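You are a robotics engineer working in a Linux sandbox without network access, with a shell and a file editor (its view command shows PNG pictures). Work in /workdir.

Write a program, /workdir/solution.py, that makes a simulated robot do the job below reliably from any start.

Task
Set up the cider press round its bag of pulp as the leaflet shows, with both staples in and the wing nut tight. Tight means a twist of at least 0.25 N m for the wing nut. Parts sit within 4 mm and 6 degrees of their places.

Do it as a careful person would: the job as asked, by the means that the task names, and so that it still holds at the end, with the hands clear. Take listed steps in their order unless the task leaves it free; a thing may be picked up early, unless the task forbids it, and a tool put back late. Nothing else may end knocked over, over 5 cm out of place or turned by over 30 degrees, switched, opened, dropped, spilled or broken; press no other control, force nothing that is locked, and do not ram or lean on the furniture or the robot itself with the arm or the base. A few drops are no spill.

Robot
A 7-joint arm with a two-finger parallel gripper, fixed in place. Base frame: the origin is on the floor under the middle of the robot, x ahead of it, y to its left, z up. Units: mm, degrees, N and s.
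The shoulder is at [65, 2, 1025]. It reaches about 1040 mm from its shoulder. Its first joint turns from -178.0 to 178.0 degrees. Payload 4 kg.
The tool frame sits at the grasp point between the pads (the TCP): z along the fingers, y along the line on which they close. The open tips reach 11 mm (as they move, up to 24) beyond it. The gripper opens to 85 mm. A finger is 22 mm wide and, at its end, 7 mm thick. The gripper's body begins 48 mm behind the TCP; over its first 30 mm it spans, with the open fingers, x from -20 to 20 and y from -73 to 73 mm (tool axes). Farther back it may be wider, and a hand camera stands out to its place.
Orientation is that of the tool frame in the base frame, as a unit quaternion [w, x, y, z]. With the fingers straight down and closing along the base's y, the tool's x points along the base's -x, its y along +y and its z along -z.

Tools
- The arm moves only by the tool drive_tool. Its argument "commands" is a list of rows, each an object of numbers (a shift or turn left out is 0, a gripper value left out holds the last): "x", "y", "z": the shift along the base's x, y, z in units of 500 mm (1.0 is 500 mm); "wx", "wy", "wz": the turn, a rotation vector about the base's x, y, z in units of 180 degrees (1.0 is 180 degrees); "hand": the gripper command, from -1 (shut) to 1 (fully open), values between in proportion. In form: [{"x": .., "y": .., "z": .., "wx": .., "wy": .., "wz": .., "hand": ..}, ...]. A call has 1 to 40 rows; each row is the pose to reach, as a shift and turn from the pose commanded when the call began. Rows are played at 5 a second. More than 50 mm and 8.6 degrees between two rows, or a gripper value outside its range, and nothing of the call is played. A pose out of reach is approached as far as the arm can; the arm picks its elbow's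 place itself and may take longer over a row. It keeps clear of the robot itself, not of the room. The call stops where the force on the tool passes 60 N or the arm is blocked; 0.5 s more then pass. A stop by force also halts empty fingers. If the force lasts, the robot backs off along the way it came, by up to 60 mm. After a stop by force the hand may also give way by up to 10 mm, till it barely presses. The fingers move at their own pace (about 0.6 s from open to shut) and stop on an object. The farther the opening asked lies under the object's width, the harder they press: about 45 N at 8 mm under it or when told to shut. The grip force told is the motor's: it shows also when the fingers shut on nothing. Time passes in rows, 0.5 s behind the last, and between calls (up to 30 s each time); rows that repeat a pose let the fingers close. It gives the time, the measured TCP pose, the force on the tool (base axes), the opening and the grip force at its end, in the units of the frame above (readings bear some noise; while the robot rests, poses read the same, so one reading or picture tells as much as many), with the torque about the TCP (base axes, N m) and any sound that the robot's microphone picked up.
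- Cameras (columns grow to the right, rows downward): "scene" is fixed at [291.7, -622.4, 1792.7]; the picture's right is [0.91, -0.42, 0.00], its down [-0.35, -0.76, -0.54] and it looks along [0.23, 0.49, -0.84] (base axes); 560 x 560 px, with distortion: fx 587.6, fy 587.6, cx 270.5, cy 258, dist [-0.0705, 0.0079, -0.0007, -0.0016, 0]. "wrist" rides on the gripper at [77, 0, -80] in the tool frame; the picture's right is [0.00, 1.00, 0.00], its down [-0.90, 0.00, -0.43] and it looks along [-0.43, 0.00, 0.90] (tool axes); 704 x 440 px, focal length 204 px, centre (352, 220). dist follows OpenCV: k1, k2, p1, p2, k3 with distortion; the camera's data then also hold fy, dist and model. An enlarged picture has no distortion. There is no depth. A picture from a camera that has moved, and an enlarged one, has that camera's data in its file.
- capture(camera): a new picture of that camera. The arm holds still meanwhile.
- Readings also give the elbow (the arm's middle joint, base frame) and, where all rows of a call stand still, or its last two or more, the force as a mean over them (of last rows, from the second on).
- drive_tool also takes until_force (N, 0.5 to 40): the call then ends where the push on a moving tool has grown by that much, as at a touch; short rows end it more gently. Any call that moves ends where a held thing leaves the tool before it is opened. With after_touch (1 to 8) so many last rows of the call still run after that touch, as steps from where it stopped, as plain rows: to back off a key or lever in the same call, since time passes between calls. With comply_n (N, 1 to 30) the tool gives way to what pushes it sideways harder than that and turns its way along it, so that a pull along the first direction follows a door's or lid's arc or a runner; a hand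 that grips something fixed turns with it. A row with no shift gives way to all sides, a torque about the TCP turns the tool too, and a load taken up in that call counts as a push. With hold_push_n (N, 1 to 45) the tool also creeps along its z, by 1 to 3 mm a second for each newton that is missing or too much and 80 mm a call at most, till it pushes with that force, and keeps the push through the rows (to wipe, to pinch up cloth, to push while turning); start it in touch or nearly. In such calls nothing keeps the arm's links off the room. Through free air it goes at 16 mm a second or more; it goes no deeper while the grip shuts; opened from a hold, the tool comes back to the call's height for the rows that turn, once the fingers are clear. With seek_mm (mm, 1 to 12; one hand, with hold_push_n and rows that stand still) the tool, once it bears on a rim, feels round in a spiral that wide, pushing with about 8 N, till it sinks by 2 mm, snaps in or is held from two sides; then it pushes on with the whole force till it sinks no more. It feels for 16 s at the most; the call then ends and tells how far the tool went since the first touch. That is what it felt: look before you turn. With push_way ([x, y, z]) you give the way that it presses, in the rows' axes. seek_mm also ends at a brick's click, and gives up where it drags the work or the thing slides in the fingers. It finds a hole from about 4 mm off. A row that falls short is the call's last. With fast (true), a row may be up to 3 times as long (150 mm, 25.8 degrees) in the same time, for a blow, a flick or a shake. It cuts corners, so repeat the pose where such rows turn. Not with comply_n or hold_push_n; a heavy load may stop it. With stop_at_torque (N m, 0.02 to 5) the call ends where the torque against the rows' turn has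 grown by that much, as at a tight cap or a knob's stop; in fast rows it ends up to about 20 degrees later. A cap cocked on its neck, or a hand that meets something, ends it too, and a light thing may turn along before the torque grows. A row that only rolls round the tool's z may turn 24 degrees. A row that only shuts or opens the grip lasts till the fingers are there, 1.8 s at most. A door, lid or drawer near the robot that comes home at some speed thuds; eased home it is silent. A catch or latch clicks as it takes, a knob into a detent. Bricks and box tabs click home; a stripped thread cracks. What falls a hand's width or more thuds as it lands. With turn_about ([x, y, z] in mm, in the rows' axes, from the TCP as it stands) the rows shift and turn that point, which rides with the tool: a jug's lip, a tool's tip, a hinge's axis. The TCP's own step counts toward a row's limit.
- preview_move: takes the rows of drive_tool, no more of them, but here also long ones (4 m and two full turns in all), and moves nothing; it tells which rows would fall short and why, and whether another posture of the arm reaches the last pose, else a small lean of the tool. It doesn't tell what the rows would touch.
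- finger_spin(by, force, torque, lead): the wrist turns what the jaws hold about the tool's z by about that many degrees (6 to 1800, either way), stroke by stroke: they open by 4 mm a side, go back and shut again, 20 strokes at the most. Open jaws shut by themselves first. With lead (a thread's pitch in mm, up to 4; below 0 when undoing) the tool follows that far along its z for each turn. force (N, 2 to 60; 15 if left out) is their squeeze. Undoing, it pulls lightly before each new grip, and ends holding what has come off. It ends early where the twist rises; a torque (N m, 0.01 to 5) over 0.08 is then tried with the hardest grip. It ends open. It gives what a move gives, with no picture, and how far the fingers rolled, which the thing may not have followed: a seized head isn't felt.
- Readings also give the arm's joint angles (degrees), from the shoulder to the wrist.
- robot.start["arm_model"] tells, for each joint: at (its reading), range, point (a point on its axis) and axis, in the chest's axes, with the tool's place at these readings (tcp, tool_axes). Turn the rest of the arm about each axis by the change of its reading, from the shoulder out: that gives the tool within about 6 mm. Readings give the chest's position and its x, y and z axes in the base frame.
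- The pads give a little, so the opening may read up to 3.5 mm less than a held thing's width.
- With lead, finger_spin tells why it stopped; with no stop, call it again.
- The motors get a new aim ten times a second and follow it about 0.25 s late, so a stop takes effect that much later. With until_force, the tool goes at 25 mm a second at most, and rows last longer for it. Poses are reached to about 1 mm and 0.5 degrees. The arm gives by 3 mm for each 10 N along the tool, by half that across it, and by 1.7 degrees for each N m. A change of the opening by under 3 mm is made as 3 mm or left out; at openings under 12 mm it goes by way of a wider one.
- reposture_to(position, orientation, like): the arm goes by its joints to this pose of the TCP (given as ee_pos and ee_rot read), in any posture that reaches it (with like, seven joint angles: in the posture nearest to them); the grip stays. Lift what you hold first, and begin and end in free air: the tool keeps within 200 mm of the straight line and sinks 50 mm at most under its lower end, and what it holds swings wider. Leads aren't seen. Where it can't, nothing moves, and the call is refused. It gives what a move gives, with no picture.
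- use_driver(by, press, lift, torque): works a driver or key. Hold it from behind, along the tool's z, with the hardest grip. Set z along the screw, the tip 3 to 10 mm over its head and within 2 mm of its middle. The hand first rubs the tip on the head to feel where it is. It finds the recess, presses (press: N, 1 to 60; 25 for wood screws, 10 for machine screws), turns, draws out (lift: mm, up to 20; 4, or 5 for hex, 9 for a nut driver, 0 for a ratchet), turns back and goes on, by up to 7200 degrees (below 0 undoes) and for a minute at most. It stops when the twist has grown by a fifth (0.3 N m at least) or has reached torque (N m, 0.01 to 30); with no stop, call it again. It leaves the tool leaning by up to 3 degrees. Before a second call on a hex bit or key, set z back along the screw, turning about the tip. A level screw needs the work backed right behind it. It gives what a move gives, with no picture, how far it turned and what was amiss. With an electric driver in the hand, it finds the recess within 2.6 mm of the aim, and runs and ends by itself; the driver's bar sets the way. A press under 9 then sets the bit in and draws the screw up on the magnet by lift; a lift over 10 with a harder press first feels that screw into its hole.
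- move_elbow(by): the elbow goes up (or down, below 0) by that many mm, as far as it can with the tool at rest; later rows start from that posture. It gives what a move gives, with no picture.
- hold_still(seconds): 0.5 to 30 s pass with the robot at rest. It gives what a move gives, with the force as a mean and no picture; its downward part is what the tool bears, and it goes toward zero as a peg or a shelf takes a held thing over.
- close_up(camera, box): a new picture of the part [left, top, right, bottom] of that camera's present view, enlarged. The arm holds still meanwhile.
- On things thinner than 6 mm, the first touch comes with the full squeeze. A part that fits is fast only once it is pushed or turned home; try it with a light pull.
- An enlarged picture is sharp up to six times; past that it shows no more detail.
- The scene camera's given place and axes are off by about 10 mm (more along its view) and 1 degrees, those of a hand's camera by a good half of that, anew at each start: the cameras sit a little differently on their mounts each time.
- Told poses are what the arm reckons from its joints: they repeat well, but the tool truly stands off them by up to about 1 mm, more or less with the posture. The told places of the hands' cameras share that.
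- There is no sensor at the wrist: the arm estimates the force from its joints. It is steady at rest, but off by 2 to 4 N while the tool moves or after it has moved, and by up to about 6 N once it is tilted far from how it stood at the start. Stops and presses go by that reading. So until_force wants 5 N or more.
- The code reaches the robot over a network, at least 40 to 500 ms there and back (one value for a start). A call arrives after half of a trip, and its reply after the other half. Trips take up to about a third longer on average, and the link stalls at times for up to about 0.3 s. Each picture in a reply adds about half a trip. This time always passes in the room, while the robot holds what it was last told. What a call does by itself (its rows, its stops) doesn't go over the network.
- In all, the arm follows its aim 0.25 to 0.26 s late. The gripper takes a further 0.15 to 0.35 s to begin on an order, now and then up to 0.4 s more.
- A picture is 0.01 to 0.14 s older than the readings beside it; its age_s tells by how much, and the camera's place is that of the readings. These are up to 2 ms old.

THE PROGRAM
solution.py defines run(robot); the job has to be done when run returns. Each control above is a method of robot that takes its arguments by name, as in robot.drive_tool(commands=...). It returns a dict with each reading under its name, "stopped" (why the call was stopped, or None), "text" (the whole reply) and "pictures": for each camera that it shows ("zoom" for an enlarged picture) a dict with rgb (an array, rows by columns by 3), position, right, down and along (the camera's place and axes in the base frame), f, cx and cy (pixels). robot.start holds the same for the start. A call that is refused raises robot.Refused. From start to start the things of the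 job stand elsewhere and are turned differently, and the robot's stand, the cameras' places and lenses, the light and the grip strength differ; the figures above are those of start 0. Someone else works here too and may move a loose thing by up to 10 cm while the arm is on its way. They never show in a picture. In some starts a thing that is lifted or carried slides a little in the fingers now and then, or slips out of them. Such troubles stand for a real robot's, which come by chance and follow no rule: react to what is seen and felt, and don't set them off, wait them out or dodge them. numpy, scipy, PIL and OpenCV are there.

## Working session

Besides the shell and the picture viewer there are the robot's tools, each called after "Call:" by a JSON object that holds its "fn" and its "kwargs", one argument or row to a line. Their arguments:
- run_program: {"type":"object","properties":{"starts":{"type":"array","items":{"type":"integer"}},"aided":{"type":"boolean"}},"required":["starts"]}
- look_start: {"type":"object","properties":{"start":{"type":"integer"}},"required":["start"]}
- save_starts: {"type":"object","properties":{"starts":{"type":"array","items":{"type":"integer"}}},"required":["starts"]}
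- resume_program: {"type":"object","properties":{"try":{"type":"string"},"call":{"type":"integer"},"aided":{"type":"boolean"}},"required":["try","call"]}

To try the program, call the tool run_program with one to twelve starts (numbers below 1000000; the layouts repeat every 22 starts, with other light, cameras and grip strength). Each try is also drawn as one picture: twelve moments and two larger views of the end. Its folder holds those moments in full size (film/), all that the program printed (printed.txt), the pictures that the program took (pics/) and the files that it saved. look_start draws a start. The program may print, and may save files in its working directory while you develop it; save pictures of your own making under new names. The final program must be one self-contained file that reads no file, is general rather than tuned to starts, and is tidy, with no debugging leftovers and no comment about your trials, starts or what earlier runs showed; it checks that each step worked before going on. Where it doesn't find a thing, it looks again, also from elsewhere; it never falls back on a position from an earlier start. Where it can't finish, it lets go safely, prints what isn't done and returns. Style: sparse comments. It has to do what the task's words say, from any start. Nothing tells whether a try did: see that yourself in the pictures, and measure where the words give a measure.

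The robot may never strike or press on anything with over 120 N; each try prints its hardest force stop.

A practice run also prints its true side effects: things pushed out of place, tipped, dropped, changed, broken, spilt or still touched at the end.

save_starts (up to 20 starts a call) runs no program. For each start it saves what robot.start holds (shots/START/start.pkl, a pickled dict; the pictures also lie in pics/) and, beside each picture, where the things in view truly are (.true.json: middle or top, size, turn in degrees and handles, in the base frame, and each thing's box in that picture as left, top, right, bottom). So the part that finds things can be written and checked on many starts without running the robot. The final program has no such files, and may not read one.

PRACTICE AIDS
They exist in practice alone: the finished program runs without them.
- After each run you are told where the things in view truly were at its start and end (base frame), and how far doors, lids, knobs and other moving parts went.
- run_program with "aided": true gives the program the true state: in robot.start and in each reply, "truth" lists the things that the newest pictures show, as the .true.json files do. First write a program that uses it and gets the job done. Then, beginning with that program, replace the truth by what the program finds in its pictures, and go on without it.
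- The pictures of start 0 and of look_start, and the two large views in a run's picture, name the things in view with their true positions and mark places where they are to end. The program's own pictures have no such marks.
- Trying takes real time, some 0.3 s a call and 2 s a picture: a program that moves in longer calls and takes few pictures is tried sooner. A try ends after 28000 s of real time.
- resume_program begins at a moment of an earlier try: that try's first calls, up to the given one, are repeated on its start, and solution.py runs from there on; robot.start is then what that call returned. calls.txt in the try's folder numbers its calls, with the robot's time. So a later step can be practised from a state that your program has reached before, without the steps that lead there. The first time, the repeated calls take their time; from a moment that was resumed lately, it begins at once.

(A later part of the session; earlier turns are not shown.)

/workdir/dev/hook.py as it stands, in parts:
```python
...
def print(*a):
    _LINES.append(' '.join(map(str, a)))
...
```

Call:
{"fn": "run_program", "kwargs": {
  "starts": [161,165,166,167,168,169,170,171,172,173,174,175]
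}}

```text
start 161: the program ran to its end; ended at 973 s after 363 calls; force stops 0; side effects: none; picture: runs/043_start161/film.png
truly, at the start (base frame, mm): basket half middle [719.0, -127.0, 791.0], turned 55.0 degrees; locking staple middle [397.0, -180.0, 772.0], turned -90.0 degrees; half lid middle [517.0, -232.0, 757.0], turned 77.0 degrees; notched block middle [401.0, 329.0, 753.0], turned -78.0 degrees; plain block middle [594.0, 305.0, 752.0], turned 179.0 degrees; basket half middle [585.0, 214.0, 791.0], turned 82.0 degrees; locking staple middle [397.0, 180.0, 772.0], turned -90.0 degrees; half lid middle [408.0, -385.0, 757.0], turned 112.0 degrees; notched block middle [453.0, 320.0, 753.0], turned -90.0 degrees; plain block middle [649.0, 414.0, 752.0], turned 51.0 degrees; pressure plate middle [550.0, -466.0, 751.0], turned 164.0 degrees; wing nut middle [630.0, -347.0, 758.0], turned 58.0 degrees
truly, at the end (base frame, mm): basket half middle [515.0, -41.0, 823.0], turned -90.0 degrees; locking staple middle [605.0, -1.0, 870.0], turned 90.0 degrees; half lid middle [516.0, 39.0, 879.0], turned 89.0 degrees; notched block middle [488.0, 0.0, 891.0], turned 90.0 degrees; plain block middle [515.0, -24.0, 910.0], turned 179.0 degrees; basket half middle [515.0, 40.0, 823.0], turned 90.0 degrees; locking staple middle [425.0, 0.0, 870.0], turned -89.0 degrees; half lid middle [514.0, -39.0, 879.0], turned -90.0 degrees; notched block middle [544.0, -1.0, 891.0], turned -90.0 degrees; plain block middle [516.0, 23.0, 910.0], turned 0.0 degrees; pressure plate middle [515.0, 0.0, 933.0], turned 65.0 degrees; wing nut middle [515.0, 0.0, 962.0], turned 133.0 degrees

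start 165: the program ran to its end; ended at 928 s after 377 calls; force stops 0; side effects: none; picture: runs/043_start165/film.png
truly, at the start (base frame, mm): basket half middle [696.0, -223.0, 791.0], turned 168.0 degrees; locking staple middle [447.0, -130.0, 772.0], turned -90.0 degrees; half lid middle [715.0, -15.0, 757.0], turned 51.0 degrees; notched block middle [485.0, 270.0, 753.0], turned 87.0 degrees; plain block middle [704.0, 371.0, 752.0], turned -91.0 degrees; basket half middle [668.0, 220.0, 791.0], turned -118.0 degrees; locking staple middle [447.0, 230.0, 772.0], turned -90.0 degrees; half lid middle [517.0, -429.0, 757.0], turned 1.0 degrees; notched block middle [533.0, 491.0, 753.0], turned -105.0 degrees; plain block middle [638.0, 399.0, 752.0], turned -98.0 degrees; pressure plate middle [419.0, -247.0, 751.0], turned -95.0 degrees; wing nut middle [595.0, -442.0, 758.0], turned -85.0 degrees
truly, at the end (base frame, mm): basket half middle [565.0, 9.0, 823.0], turned -90.0 degrees; locking staple middle [655.0, 50.0, 870.0], turned 89.0 degrees; half lid middle [565.0, 10.0, 879.0], turned -90.0 degrees; notched block middle [537.0, 49.0, 891.0], turned 90.0 degrees; plain block middle [565.0, 26.0, 910.0], turned -180.0 degrees; basket half middle [566.0, 90.0, 823.0], turned 90.0 degrees; locking staple middle [476.0, 49.0, 870.0], turned -90.0 degrees; half lid middle [565.0, 89.0, 879.0], turned 90.0 degrees; notched block middle [594.0, 50.0, 891.0], turned -90.0 degrees; plain block middle [565.0, 73.0, 910.0], turned -179.0 degrees; pressure plate middle [565.0, 50.0, 933.0], turned 168.0 degrees; wing nut middle [565.0, 50.0, 962.0], turned -35.0 degrees

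start 166: the program ran to its end; ended at 953 s after 378 calls; force stops 0; side effects: none; picture: runs/043_start166/film.png
truly, at the start (base frame, mm): basket half middle [717.0, -268.0, 791.0], turned -108.0 degrees; locking staple middle [497.0, -230.0, 772.0], turned -90.0 degrees; half lid middle [759.0, -138.0, 757.0], turned 106.0 degrees; notched block middle [523.0, 241.0, 753.0], turned -94.0 degrees; plain block middle [612.0, 178.0, 752.0], turned 63.0 degrees; basket half middle [801.0, 118.0, 791.0], turned 12.0 degrees; locking staple middle [497.0, 130.0, 772.0], turned -90.0 degrees; half lid middle [504.0, -385.0, 757.0], turned 89.0 degrees; notched block middle [522.0, 392.0, 753.0], turned 178.0 degrees; plain block middle [634.0, 95.0, 752.0], turned 3.0 degrees; pressure plate middle [640.0, -418.0, 751.0], turned -58.0 degrees; wing nut middle [537.0, -575.0, 758.0], turned 131.0 degrees
truly, at the end (base frame, mm): basket half middle [615.0, -90.0, 823.0], turned -90.0 degrees; locking staple middle [526.0, -50.0, 870.0], turned -92.0 degrees; half lid middle [615.0, -11.0, 879.0], turned 90.0 degrees; notched block middle [643.0, -51.0, 891.0], turned 90.0 degrees; plain block middle [616.0, -27.0, 910.0], turned 0.0 degrees; basket half middle [616.0, -9.0, 823.0], turned 90.0 degrees; locking staple middle [705.0, -49.0, 870.0], turned 89.0 degrees; half lid middle [616.0, -89.0, 879.0], turned -90.0 degrees; notched block middle [587.0, -51.0, 891.0], turned 90.0 degrees; plain block middle [617.0, -74.0, 910.0], turned 0.0 degrees; pressure plate middle [615.0, -50.0, 933.0], turned -142.0 degrees; wing nut middle [615.0, -50.0, 962.0], turned 139.0 degrees

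start 167: the program ran to its end; ended at 867 s after 320 calls; force stops 0; side effects: none; picture: runs/043_start167/film.png
truly, at the start (base frame, mm): basket half middle [707.0, -194.0, 791.0], turned -72.0 degrees; locking staple middle [497.0, -230.0, 772.0], turned -90.0 degrees; half lid middle [546.0, -342.0, 757.0], turned -77.0 degrees; notched block middle [532.0, 245.0, 753.0], turned 129.0 degrees; plain block middle [642.0, 279.0, 752.0], turned -95.0 degrees; basket half middle [705.0, 62.0, 791.0], turned 59.0 degrees; locking staple middle [497.0, 130.0, 772.0], turned -90.0 degrees; half lid middle [566.0, -499.0, 757.0], turned 167.0 degrees; notched block middle [538.0, 374.0, 753.0], turned -7.0 degrees; plain block middle [719.0, 213.0, 752.0], turned -46.0 degrees; pressure plate middle [743.0, -337.0, 751.0], turned -121.0 degrees; wing nut middle [798.0, -519.0, 758.0], turned 146.0 degrees
truly, at the end (base frame, mm): basket half middle [615.0, -91.0, 823.0], turned -90.0 degrees; locking staple middle [525.0, -50.0, 870.0], turned -91.0 degrees; half lid middle [616.0, -12.0, 879.0], turned 90.0 degrees; notched block middle [643.0, -50.0, 891.0], turned 90.0 degrees; plain block middle [616.0, -26.0, 910.0], turned -180.0 degrees; basket half middle [615.0, -10.0, 823.0], turned 90.0 degrees; locking staple middle [704.0, -50.0, 870.0], turned 90.0 degrees; half lid middle [615.0, -90.0, 879.0], turned -90.0 degrees; notched block middle [587.0, -50.0, 891.0], turned -90.0 degrees; plain block middle [614.0, -74.0, 910.0], turned 0.0 degrees; pressure plate middle [615.0, -50.0, 933.0], turned -83.0 degrees; wing nut middle [615.0, -50.0, 962.0], turned 147.0 degrees; leaflet middle [931.0, 146.0, 873.0], turned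 -92.0 degrees

start 168: the program ran to its end; ended at 983 s after 347 calls; force stops 0; side effects: none; picture: runs/043_start168/film.png
truly, at the start (base frame, mm): basket half middle [632.0, 485.0, 791.0], turned 26.0 degrees; locking staple middle [408.0, 224.0, 772.0], turned -45.0 degrees; half lid middle [542.0, 224.0, 757.0], turned -75.0 degrees; notched block middle [373.0, 597.0, 753.0], turned -115.0 degrees; plain block middle [90.0, 479.0, 752.0], turned 134.0 degrees; basket half middle [59.0, 698.0, 791.0], turned -152.0 degrees; locking staple middle [153.0, 479.0, 772.0], turned -45.0 degrees; half lid middle [590.0, 50.0, 757.0], turned -86.0 degrees; notched block middle [202.0, 808.0, 753.0], turned 156.0 degrees; plain block middle [214.0, 554.0, 752.0], turned -64.0 degrees; pressure plate middle [653.0, 290.0, 751.0], turned 136.0 degrees; wing nut middle [694.0, 148.0, 758.0], turned -15.0 degrees
truly, at the end (base frame, mm): basket half middle [393.0, 406.0, 823.0], turned -45.0 degrees; locking staple middle [427.0, 499.0, 870.0], turned 134.0 degrees; half lid middle [391.0, 407.0, 879.0], turned -45.0 degrees; notched block middle [345.0, 415.0, 891.0], turned -45.0 degrees; plain block middle [381.0, 419.0, 910.0], turned -135.0 degrees; basket half middle [335.0, 464.0, 823.0], turned 135.0 degrees; locking staple middle [301.0, 372.0, 870.0], turned -44.0 degrees; half lid middle [337.0, 463.0, 879.0], turned 135.0 degrees; notched block middle [385.0, 455.0, 891.0], turned 135.0 degrees; plain block middle [348.0, 452.0, 910.0], turned -135.0 degrees; pressure plate middle [364.0, 436.0, 933.0], turned 34.0 degrees; wing nut middle [364.0, 435.0, 962.0], turned 9.0 degrees

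start 169: the program ran to its end; ended at 1125 s after 433 calls; force stops 0; side effects: none; picture: runs/043_start169/film.png
truly, at the start (base frame, mm): basket half middle [701.0, -177.0, 791.0], turned -12.0 degrees; locking staple middle [497.0, -130.0, 772.0], turned -90.0 degrees; half lid middle [457.0, 28.0, 757.0], turned 147.0 degrees; notched block middle [474.0, 386.0, 753.0], turned 126.0 degrees; plain block middle [698.0, 388.0, 752.0], turned -108.0 degrees; basket half middle [694.0, 207.0, 791.0], turned -59.0 degrees; locking staple middle [497.0, 230.0, 772.0], turned -90.0 degrees; half lid middle [538.0, -469.0, 757.0], turned -36.0 degrees; notched block middle [569.0, 428.0, 753.0], turned -67.0 degrees; plain block middle [503.0, 281.0, 752.0], turned 2.0 degrees; pressure plate middle [509.0, -253.0, 751.0], turned 180.0 degrees; wing nut middle [679.0, -427.0, 758.0], turned -28.0 degrees
truly, at the end (base frame, mm): basket half middle [615.0, 10.0, 823.0], turned -90.0 degrees; locking staple middle [705.0, 50.0, 870.0], turned 88.0 degrees; half lid middle [615.0, 88.0, 879.0], turned 90.0 degrees; notched block middle [643.0, 50.0, 891.0], turned -90.0 degrees; plain block middle [615.0, 26.0, 910.0], turned -179.0 degrees; basket half middle [616.0, 90.0, 823.0], turned 90.0 degrees; locking staple middle [525.0, 50.0, 870.0], turned -91.0 degrees; half lid middle [615.0, 11.0, 879.0], turned -91.0 degrees; notched block middle [588.0, 50.0, 891.0], turned 90.0 degrees; plain block middle [616.0, 74.0, 910.0], turned 1.0 degrees; pressure plate middle [615.0, 49.0, 933.0], turned 86.0 degrees; wing nut middle [615.0, 50.0, 962.0], turned -32.0 degrees

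start 170: the program ran to its end; ended at 845 s after 317 calls; force stops 0; side effects: none; picture: runs/043_start170/film.png
truly, at the start (base frame, mm): basket half middle [772.0, -137.0, 791.0], turned -67.0 degrees; locking staple middle [447.0, -130.0, 772.0], turned -90.0 degrees; half lid middle [513.0, -229.0, 757.0], turned -90.0 degrees; notched block middle [440.0, 360.0, 753.0], turned -97.0 degrees; plain block middle [702.0, 439.0, 752.0], turned -24.0 degrees; basket half middle [669.0, 173.0, 791.0], turned 50.0 degrees; locking staple middle [447.0, 230.0, 772.0], turned -90.0 degrees; half lid middle [461.0, -438.0, 757.0], turned 10.0 degrees; notched block middle [550.0, 396.0, 753.0], turned 150.0 degrees; plain block middle [600.0, 296.0, 752.0], turned 177.0 degrees; pressure plate middle [662.0, -405.0, 751.0], turned 55.0 degrees; wing nut middle [594.0, -109.0, 758.0], turned -93.0 degrees
truly, at the end (base frame, mm): basket half middle [566.0, 9.0, 823.0], turned -90.0 degrees; locking staple middle [655.0, 50.0, 870.0], turned 91.0 degrees; half lid middle [565.0, 11.0, 879.0], turned -90.0 degrees; notched block middle [538.0, 50.0, 891.0], turned -90.0 degrees; plain block middle [565.0, 26.0, 910.0], turned 0.0 degrees; basket half middle [565.0, 90.0, 823.0], turned 90.0 degrees; locking staple middle [475.0, 49.0, 870.0], turned -89.0 degrees; half lid middle [565.0, 90.0, 879.0], turned 90.0 degrees; notched block middle [594.0, 50.0, 891.0], turned -90.0 degrees; plain block middle [566.0, 73.0, 910.0], turned -180.0 degrees; pressure plate middle [566.0, 50.0, 933.0], turned -33.0 degrees; wing nut middle [565.0, 50.0, 962.0], turned -38.0 degrees

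start 171: the program ran to its end; ended at 965 s after 390 calls; force stops 0; side effects: none; picture: runs/043_start171/film.png
truly, at the start (base frame, mm): basket half middle [528.0, -182.0, 791.0], turned -87.0 degrees; locking staple middle [397.0, -180.0, 772.0], turned -90.0 degrees; half lid middle [561.0, -299.0, 757.0], turned -101.0 degrees; notched block middle [615.0, 265.0, 753.0], turned -17.0 degrees; plain block middle [382.0, 320.0, 752.0], turned 117.0 degrees; basket half middle [605.0, 129.0, 791.0], turned -114.0 degrees; locking staple middle [397.0, 180.0, 772.0], turned -90.0 degrees; half lid middle [465.0, -449.0, 757.0], turned -85.0 degrees; notched block middle [484.0, 357.0, 753.0], turned -69.0 degrees; plain block middle [637.0, 390.0, 752.0], turned -58.0 degrees; pressure plate middle [712.0, -460.0, 751.0], turned -149.0 degrees; wing nut middle [712.0, -98.0, 758.0], turned 59.0 degrees
truly, at the end (base frame, mm): basket half middle [515.0, -41.0, 823.0], turned -90.0 degrees; locking staple middle [425.0, -1.0, 870.0], turned -91.0 degrees; half lid middle [516.0, -39.0, 879.0], turned -90.0 degrees; notched block middle [544.0, 0.0, 891.0], turned 90.0 degrees; plain block middle [515.0, -25.0, 910.0], turned 180.0 degrees; basket half middle [516.0, 40.0, 823.0], turned 90.0 degrees; locking staple middle [605.0, 0.0, 870.0], turned -92.0 degrees; half lid middle [516.0, 39.0, 879.0], turned 90.0 degrees; notched block middle [488.0, 0.0, 891.0], turned -90.0 degrees; plain block middle [515.0, 23.0, 910.0], turned -180.0 degrees; pressure plate middle [514.0, 0.0, 933.0], turned -88.0 degrees; wing nut middle [515.0, 0.0, 962.0], turned 140.0 degrees; leaflet middle [853.0, 191.0, 873.0], turned -87.0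 degrees

start 172: the program ran to its end; ended at 761 s after 298 calls; force stops 0; side effects: none; picture: runs/043_start172/film.png
truly, at the start (base frame, mm): basket half middle [715.0, -149.0, 791.0], turned 90.0 degrees; locking staple middle [447.0, -180.0, 772.0], turned -90.0 degrees; half lid middle [481.0, -264.0, 757.0], turned -72.0 degrees; notched block middle [449.0, 444.0, 753.0], turned 177.0 degrees; plain block middle [625.0, 408.0, 752.0], turned 160.0 degrees; basket half middle [649.0, 156.0, 791.0], turned 76.0 degrees; locking staple middle [447.0, 180.0, 772.0], turned -90.0 degrees; half lid middle [657.0, -444.0, 757.0], turned -98.0 degrees; notched block middle [501.0, 243.0, 753.0], turned -87.0 degrees; plain block middle [742.0, 276.0, 752.0], turned 170.0 degrees; pressure plate middle [527.0, -397.0, 751.0], turned -157.0 degrees; wing nut middle [727.0, 60.0, 758.0], turned -177.0 degrees
truly, at the end (base frame, mm): basket half middle [565.0, -41.0, 823.0], turned -90.0 degrees; locking staple middle [475.0, -1.0, 870.0], turned -90.0 degrees; half lid middle [565.0, -39.0, 879.0], turned -90.0 degrees; notched block middle [537.0, 1.0, 891.0], turned 90.0 degrees; plain block middle [566.0, 25.0, 910.0], turned -180.0 degrees; basket half middle [565.0, 40.0, 823.0], turned 90.0 degrees; locking staple middle [656.0, 0.0, 870.0], turned -90.0 degrees; half lid middle [566.0, 37.0, 879.0], turned 89.0 degrees; notched block middle [593.0, 1.0, 891.0], turned 90.0 degrees; plain block middle [565.0, -23.0, 910.0], turned -180.0 degrees; pressure plate middle [566.0, 0.0, 933.0], turned 114.0 degrees; wing nut middle [565.0, 0.0, 962.0], turned 136.0 degrees

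start 173: the program ran to its end; ended at 804 s after 311 calls; force stops 0; side effects: none; picture: runs/043_start173/film.png
truly, at the start (base frame, mm): basket half middle [665.0, -217.0, 791.0], turned -21.0 degrees; locking staple middle [397.0, -230.0, 772.0], turned -90.0 degrees; half lid middle [511.0, -248.0, 757.0], turned 6.0 degrees; notched block middle [353.0, 225.0, 753.0], turned -101.0 degrees; plain block middle [382.0, 56.0, 752.0], turned 43.0 degrees; basket half middle [543.0, 115.0, 791.0], turned 86.0 degrees; locking staple middle [397.0, 130.0, 772.0], turned -90.0 degrees; half lid middle [448.0, -458.0, 757.0], turned 115.0 degrees; notched block middle [432.0, 290.0, 753.0], turned 57.0 degrees; plain block middle [544.0, 290.0, 752.0], turned 141.0 degrees; pressure plate middle [605.0, -431.0, 751.0], turned 112.0 degrees; wing nut middle [387.0, -327.0, 758.0], turned -72.0 degrees
truly, at the end (base frame, mm): basket half middle [515.0, -90.0, 823.0], turned -90.0 degrees; locking staple middle [425.0, -50.0, 870.0], turned -90.0 degrees; half lid middle [515.0, -11.0, 879.0], turned 90.0 degrees; notched block middle [544.0, -50.0, 891.0], turned -90.0 degrees; plain block middle [517.0, -74.0, 910.0], turned 0.0 degrees; basket half middle [515.0, -9.0, 823.0], turned 90.0 degrees; locking staple middle [605.0, -49.0, 870.0], turned 91.0 degrees; half lid middle [515.0, -89.0, 879.0], turned -89.0 degrees; notched block middle [488.0, -50.0, 891.0], turned -90.0 degrees; plain block middle [515.0, -27.0, 910.0], turned -180.0 degrees; pressure plate middle [515.0, -50.0, 933.0], turned 20.0 degrees; wing nut middle [515.0, -50.0, 962.0], turned -41.0 degrees

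start 174: the program ran to its end; ended at 962 s after 393 calls; force stops 0; side effects: none; picture: runs/043_start174/film.png
truly, at the start (base frame, mm): basket half middle [633.0, -164.0, 791.0], turned -49.0 degrees; locking staple middle [447.0, -180.0, 772.0], turned -90.0 degrees; half lid middle [446.0, -258.0, 757.0], turned -94.0 degrees; notched block middle [443.0, 339.0, 753.0], turned 80.0 degrees; plain block middle [420.0, 50.0, 752.0], turned 85.0 degrees; basket half middle [657.0, 172.0, 791.0], turned 90.0 degrees; locking staple middle [447.0, 180.0, 772.0], turned -90.0 degrees; half lid middle [508.0, -402.0, 757.0], turned 0.0 degrees; notched block middle [525.0, 282.0, 753.0], turned -54.0 degrees; plain block middle [634.0, 451.0, 752.0], turned -95.0 degrees; pressure plate middle [623.0, -441.0, 751.0], turned -19.0 degrees; wing nut middle [802.0, -330.0, 758.0], turned -121.0 degrees
truly, at the end (base frame, mm): basket half middle [565.0, -40.0, 823.0], turned -90.0 degrees; locking staple middle [476.0, 0.0, 870.0], turned -90.0 degrees; half lid middle [565.0, -39.0, 879.0], turned -90.0 degrees; notched block middle [538.0, 0.0, 891.0], turned -90.0 degrees; plain block middle [568.0, -24.0, 910.0], turned 0.0 degrees; basket half middle [566.0, 40.0, 823.0], turned 90.0 degrees; locking staple middle [656.0, 0.0, 870.0], turned 89.0 degrees; half lid middle [566.0, 39.0, 879.0], turned 90.0 degrees; notched block middle [594.0, -1.0, 891.0], turned -90.0 degrees; plain block middle [565.0, 23.0, 910.0], turned -180.0 degrees; pressure plate middle [565.0, 0.0, 933.0], turned 40.0 degrees; wing nut middle [565.0, 0.0, 962.0], turned 147.0 degrees

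start 175: the program ran to its end; ended at 921 s after 346 calls; force stops 0; side effects: none; picture: runs/043_start175/film.png
truly, at the start (base frame, mm): basket half middle [715.0, -41.0, 791.0], turned -118.0 degrees; locking staple middle [447.0, -80.0, 772.0], turned -90.0 degrees; half lid middle [405.0, 114.0, 757.0], turned -159.0 degrees; notched block middle [416.0, 500.0, 753.0], turned 100.0 degrees; plain block middle [508.0, 450.0, 752.0], turned -82.0 degrees; basket half middle [641.0, 260.0, 791.0], turned -100.0 degrees; locking staple middle [447.0, 280.0, 772.0], turned -90.0 degrees; half lid middle [491.0, -281.0, 757.0], turned 19.0 degrees; notched block middle [490.0, 325.0, 753.0], turned -85.0 degrees; plain block middle [581.0, 462.0, 752.0], turned 82.0 degrees; pressure plate middle [675.0, -217.0, 751.0], turned 149.0 degrees; wing nut middle [665.0, -338.0, 758.0], turned -144.0 degrees
truly, at the end (base frame, mm): basket half middle [565.0, 59.0, 823.0], turned -90.0 degrees; locking staple middle [656.0, 100.0, 870.0], turned 89.0 degrees; half lid middle [566.0, 138.0, 879.0], turned 90.0 degrees; notched block middle [537.0, 100.0, 891.0], turned 89.0 degrees; plain block middle [568.0, 124.0, 910.0], turned 179.0 degrees; basket half middle [566.0, 140.0, 823.0], turned 90.0 degrees; locking staple middle [475.0, 99.0, 870.0], turned -91.0 degrees; half lid middle [565.0, 61.0, 879.0], turned -90.0 degrees; notched block middle [593.0, 99.0, 891.0], turned -91.0 degrees; plain block middle [565.0, 76.0, 910.0], turned -1.0 degrees; pressure plate middle [565.0, 101.0, 933.0], turned 47.0 degrees; wing nut middle [565.0, 100.0, 962.0], turned -48.0 degrees
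```

```bash
cd /workdir; md5sum solution.py final_v4.py runs/043_start175/solution.py; cat runs/043_start*/printed.txt | wc -c; python3 - <<'EOF'
import glob, cv2, numpy as np
rs=sorted(glob.glob('/workdir/runs/043_start*'))
ims=[]
for r in rs:
    im=cv2.imread(r+'/film.png')[600:1000,120:520]; im=cv2.resize(im,(340,340)); cv2.putText(im,r[-3:],(5,20),0,0.7,(0,0,255),2); ims.append(im)
cv2.imwrite('/tmp/s.png',np.vstack([np.hstack(ims[i:i+4]) for i in (0,4,8)]))
for r in rs:
    c=[l.split() for l in open(r+'/calls.txt') if l.split() and l.split()[0].isdigit()]
    s=''.join({'drive_tool':'d','close_up':'c'}.get(x[3],'') for x in c)
    import re
    print(r[-3:], len(c), 'multi-view looks after the survey:', len(re.findall('(?:dc){5,}',s[40:])), 'torque checks', sum(x[3]=='hold_still' for x in c)//3)
EOF
```

```text
889c1927793754718d2f04725bba0f61  solution.py
889c1927793754718d2f04725bba0f61  final_v4.py
889c1927793754718d2f04725bba0f61  runs/043_start175/solution.py
0
161 363 multi-view looks after the survey: 2 torque checks 4
165 377 multi-view looks after the survey: 3 torque checks 4
166 378 multi-view looks after the survey: 0 torque checks 4
167 320 multi-view looks after the survey: 0 torque checks 3
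168 347 multi-view looks after the survey: 2 torque checks 2
169 433 multi-view looks after the survey: 1 torque checks 2
170 317 multi-view looks after the survey: 1 torque checks 1
171 390 multi-view looks after the survey: 2 torque checks 4
172 298 multi-view looks after the survey: 0 torque checks 1
173 311 multi-view looks after the survey: 0 torque checks 5
174 393 multi-view looks after the survey: 4 torque checks 2
175 346 multi-view looks after the survey: 2 torque checks 2
```

View /tmp/s.png

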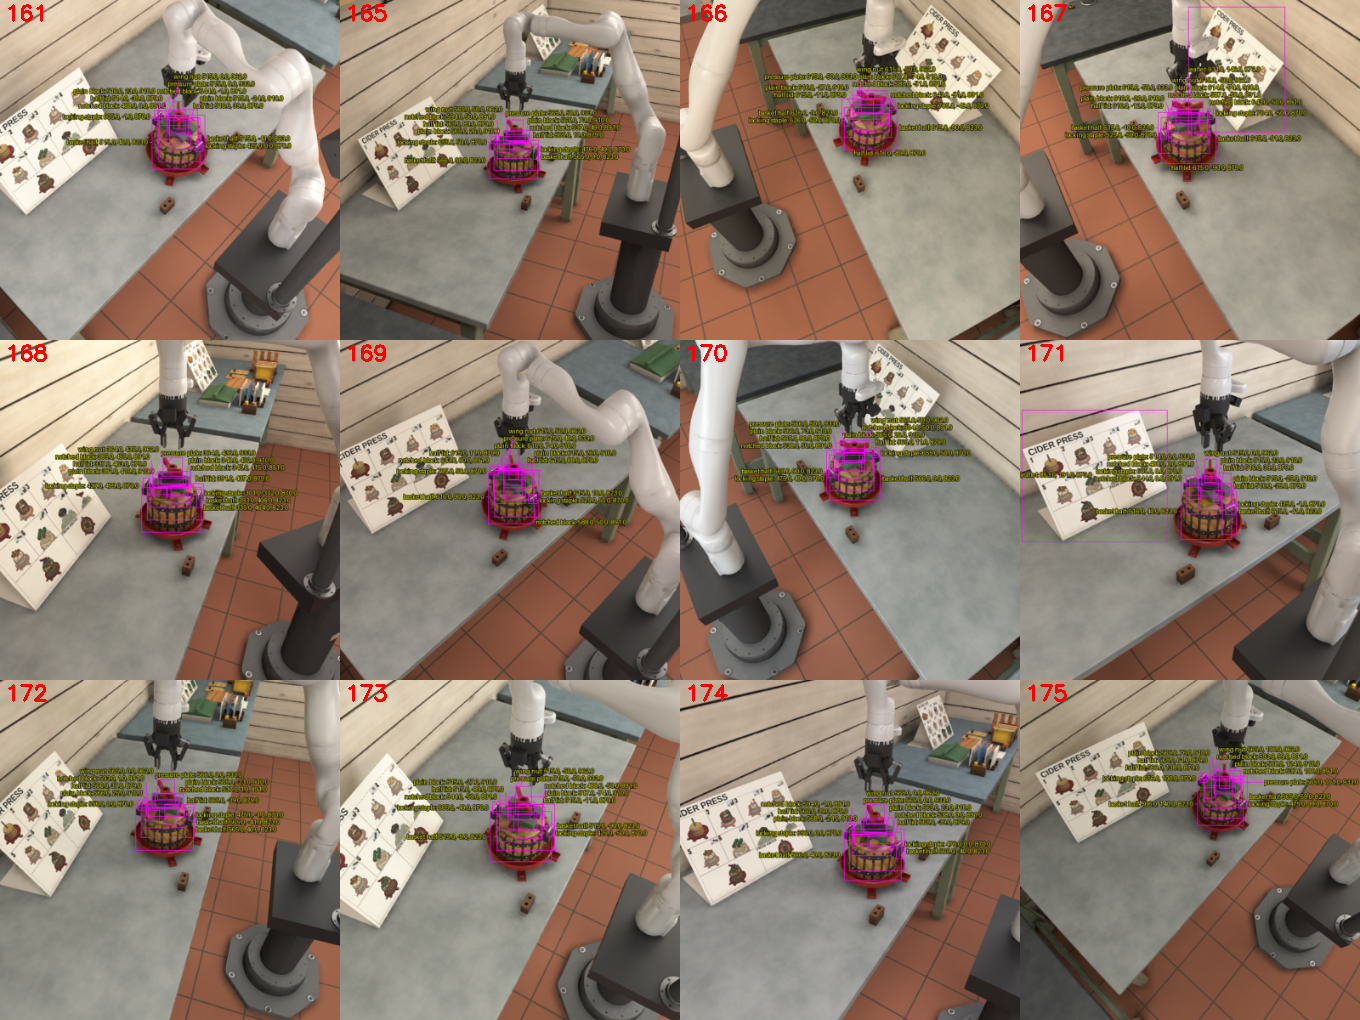

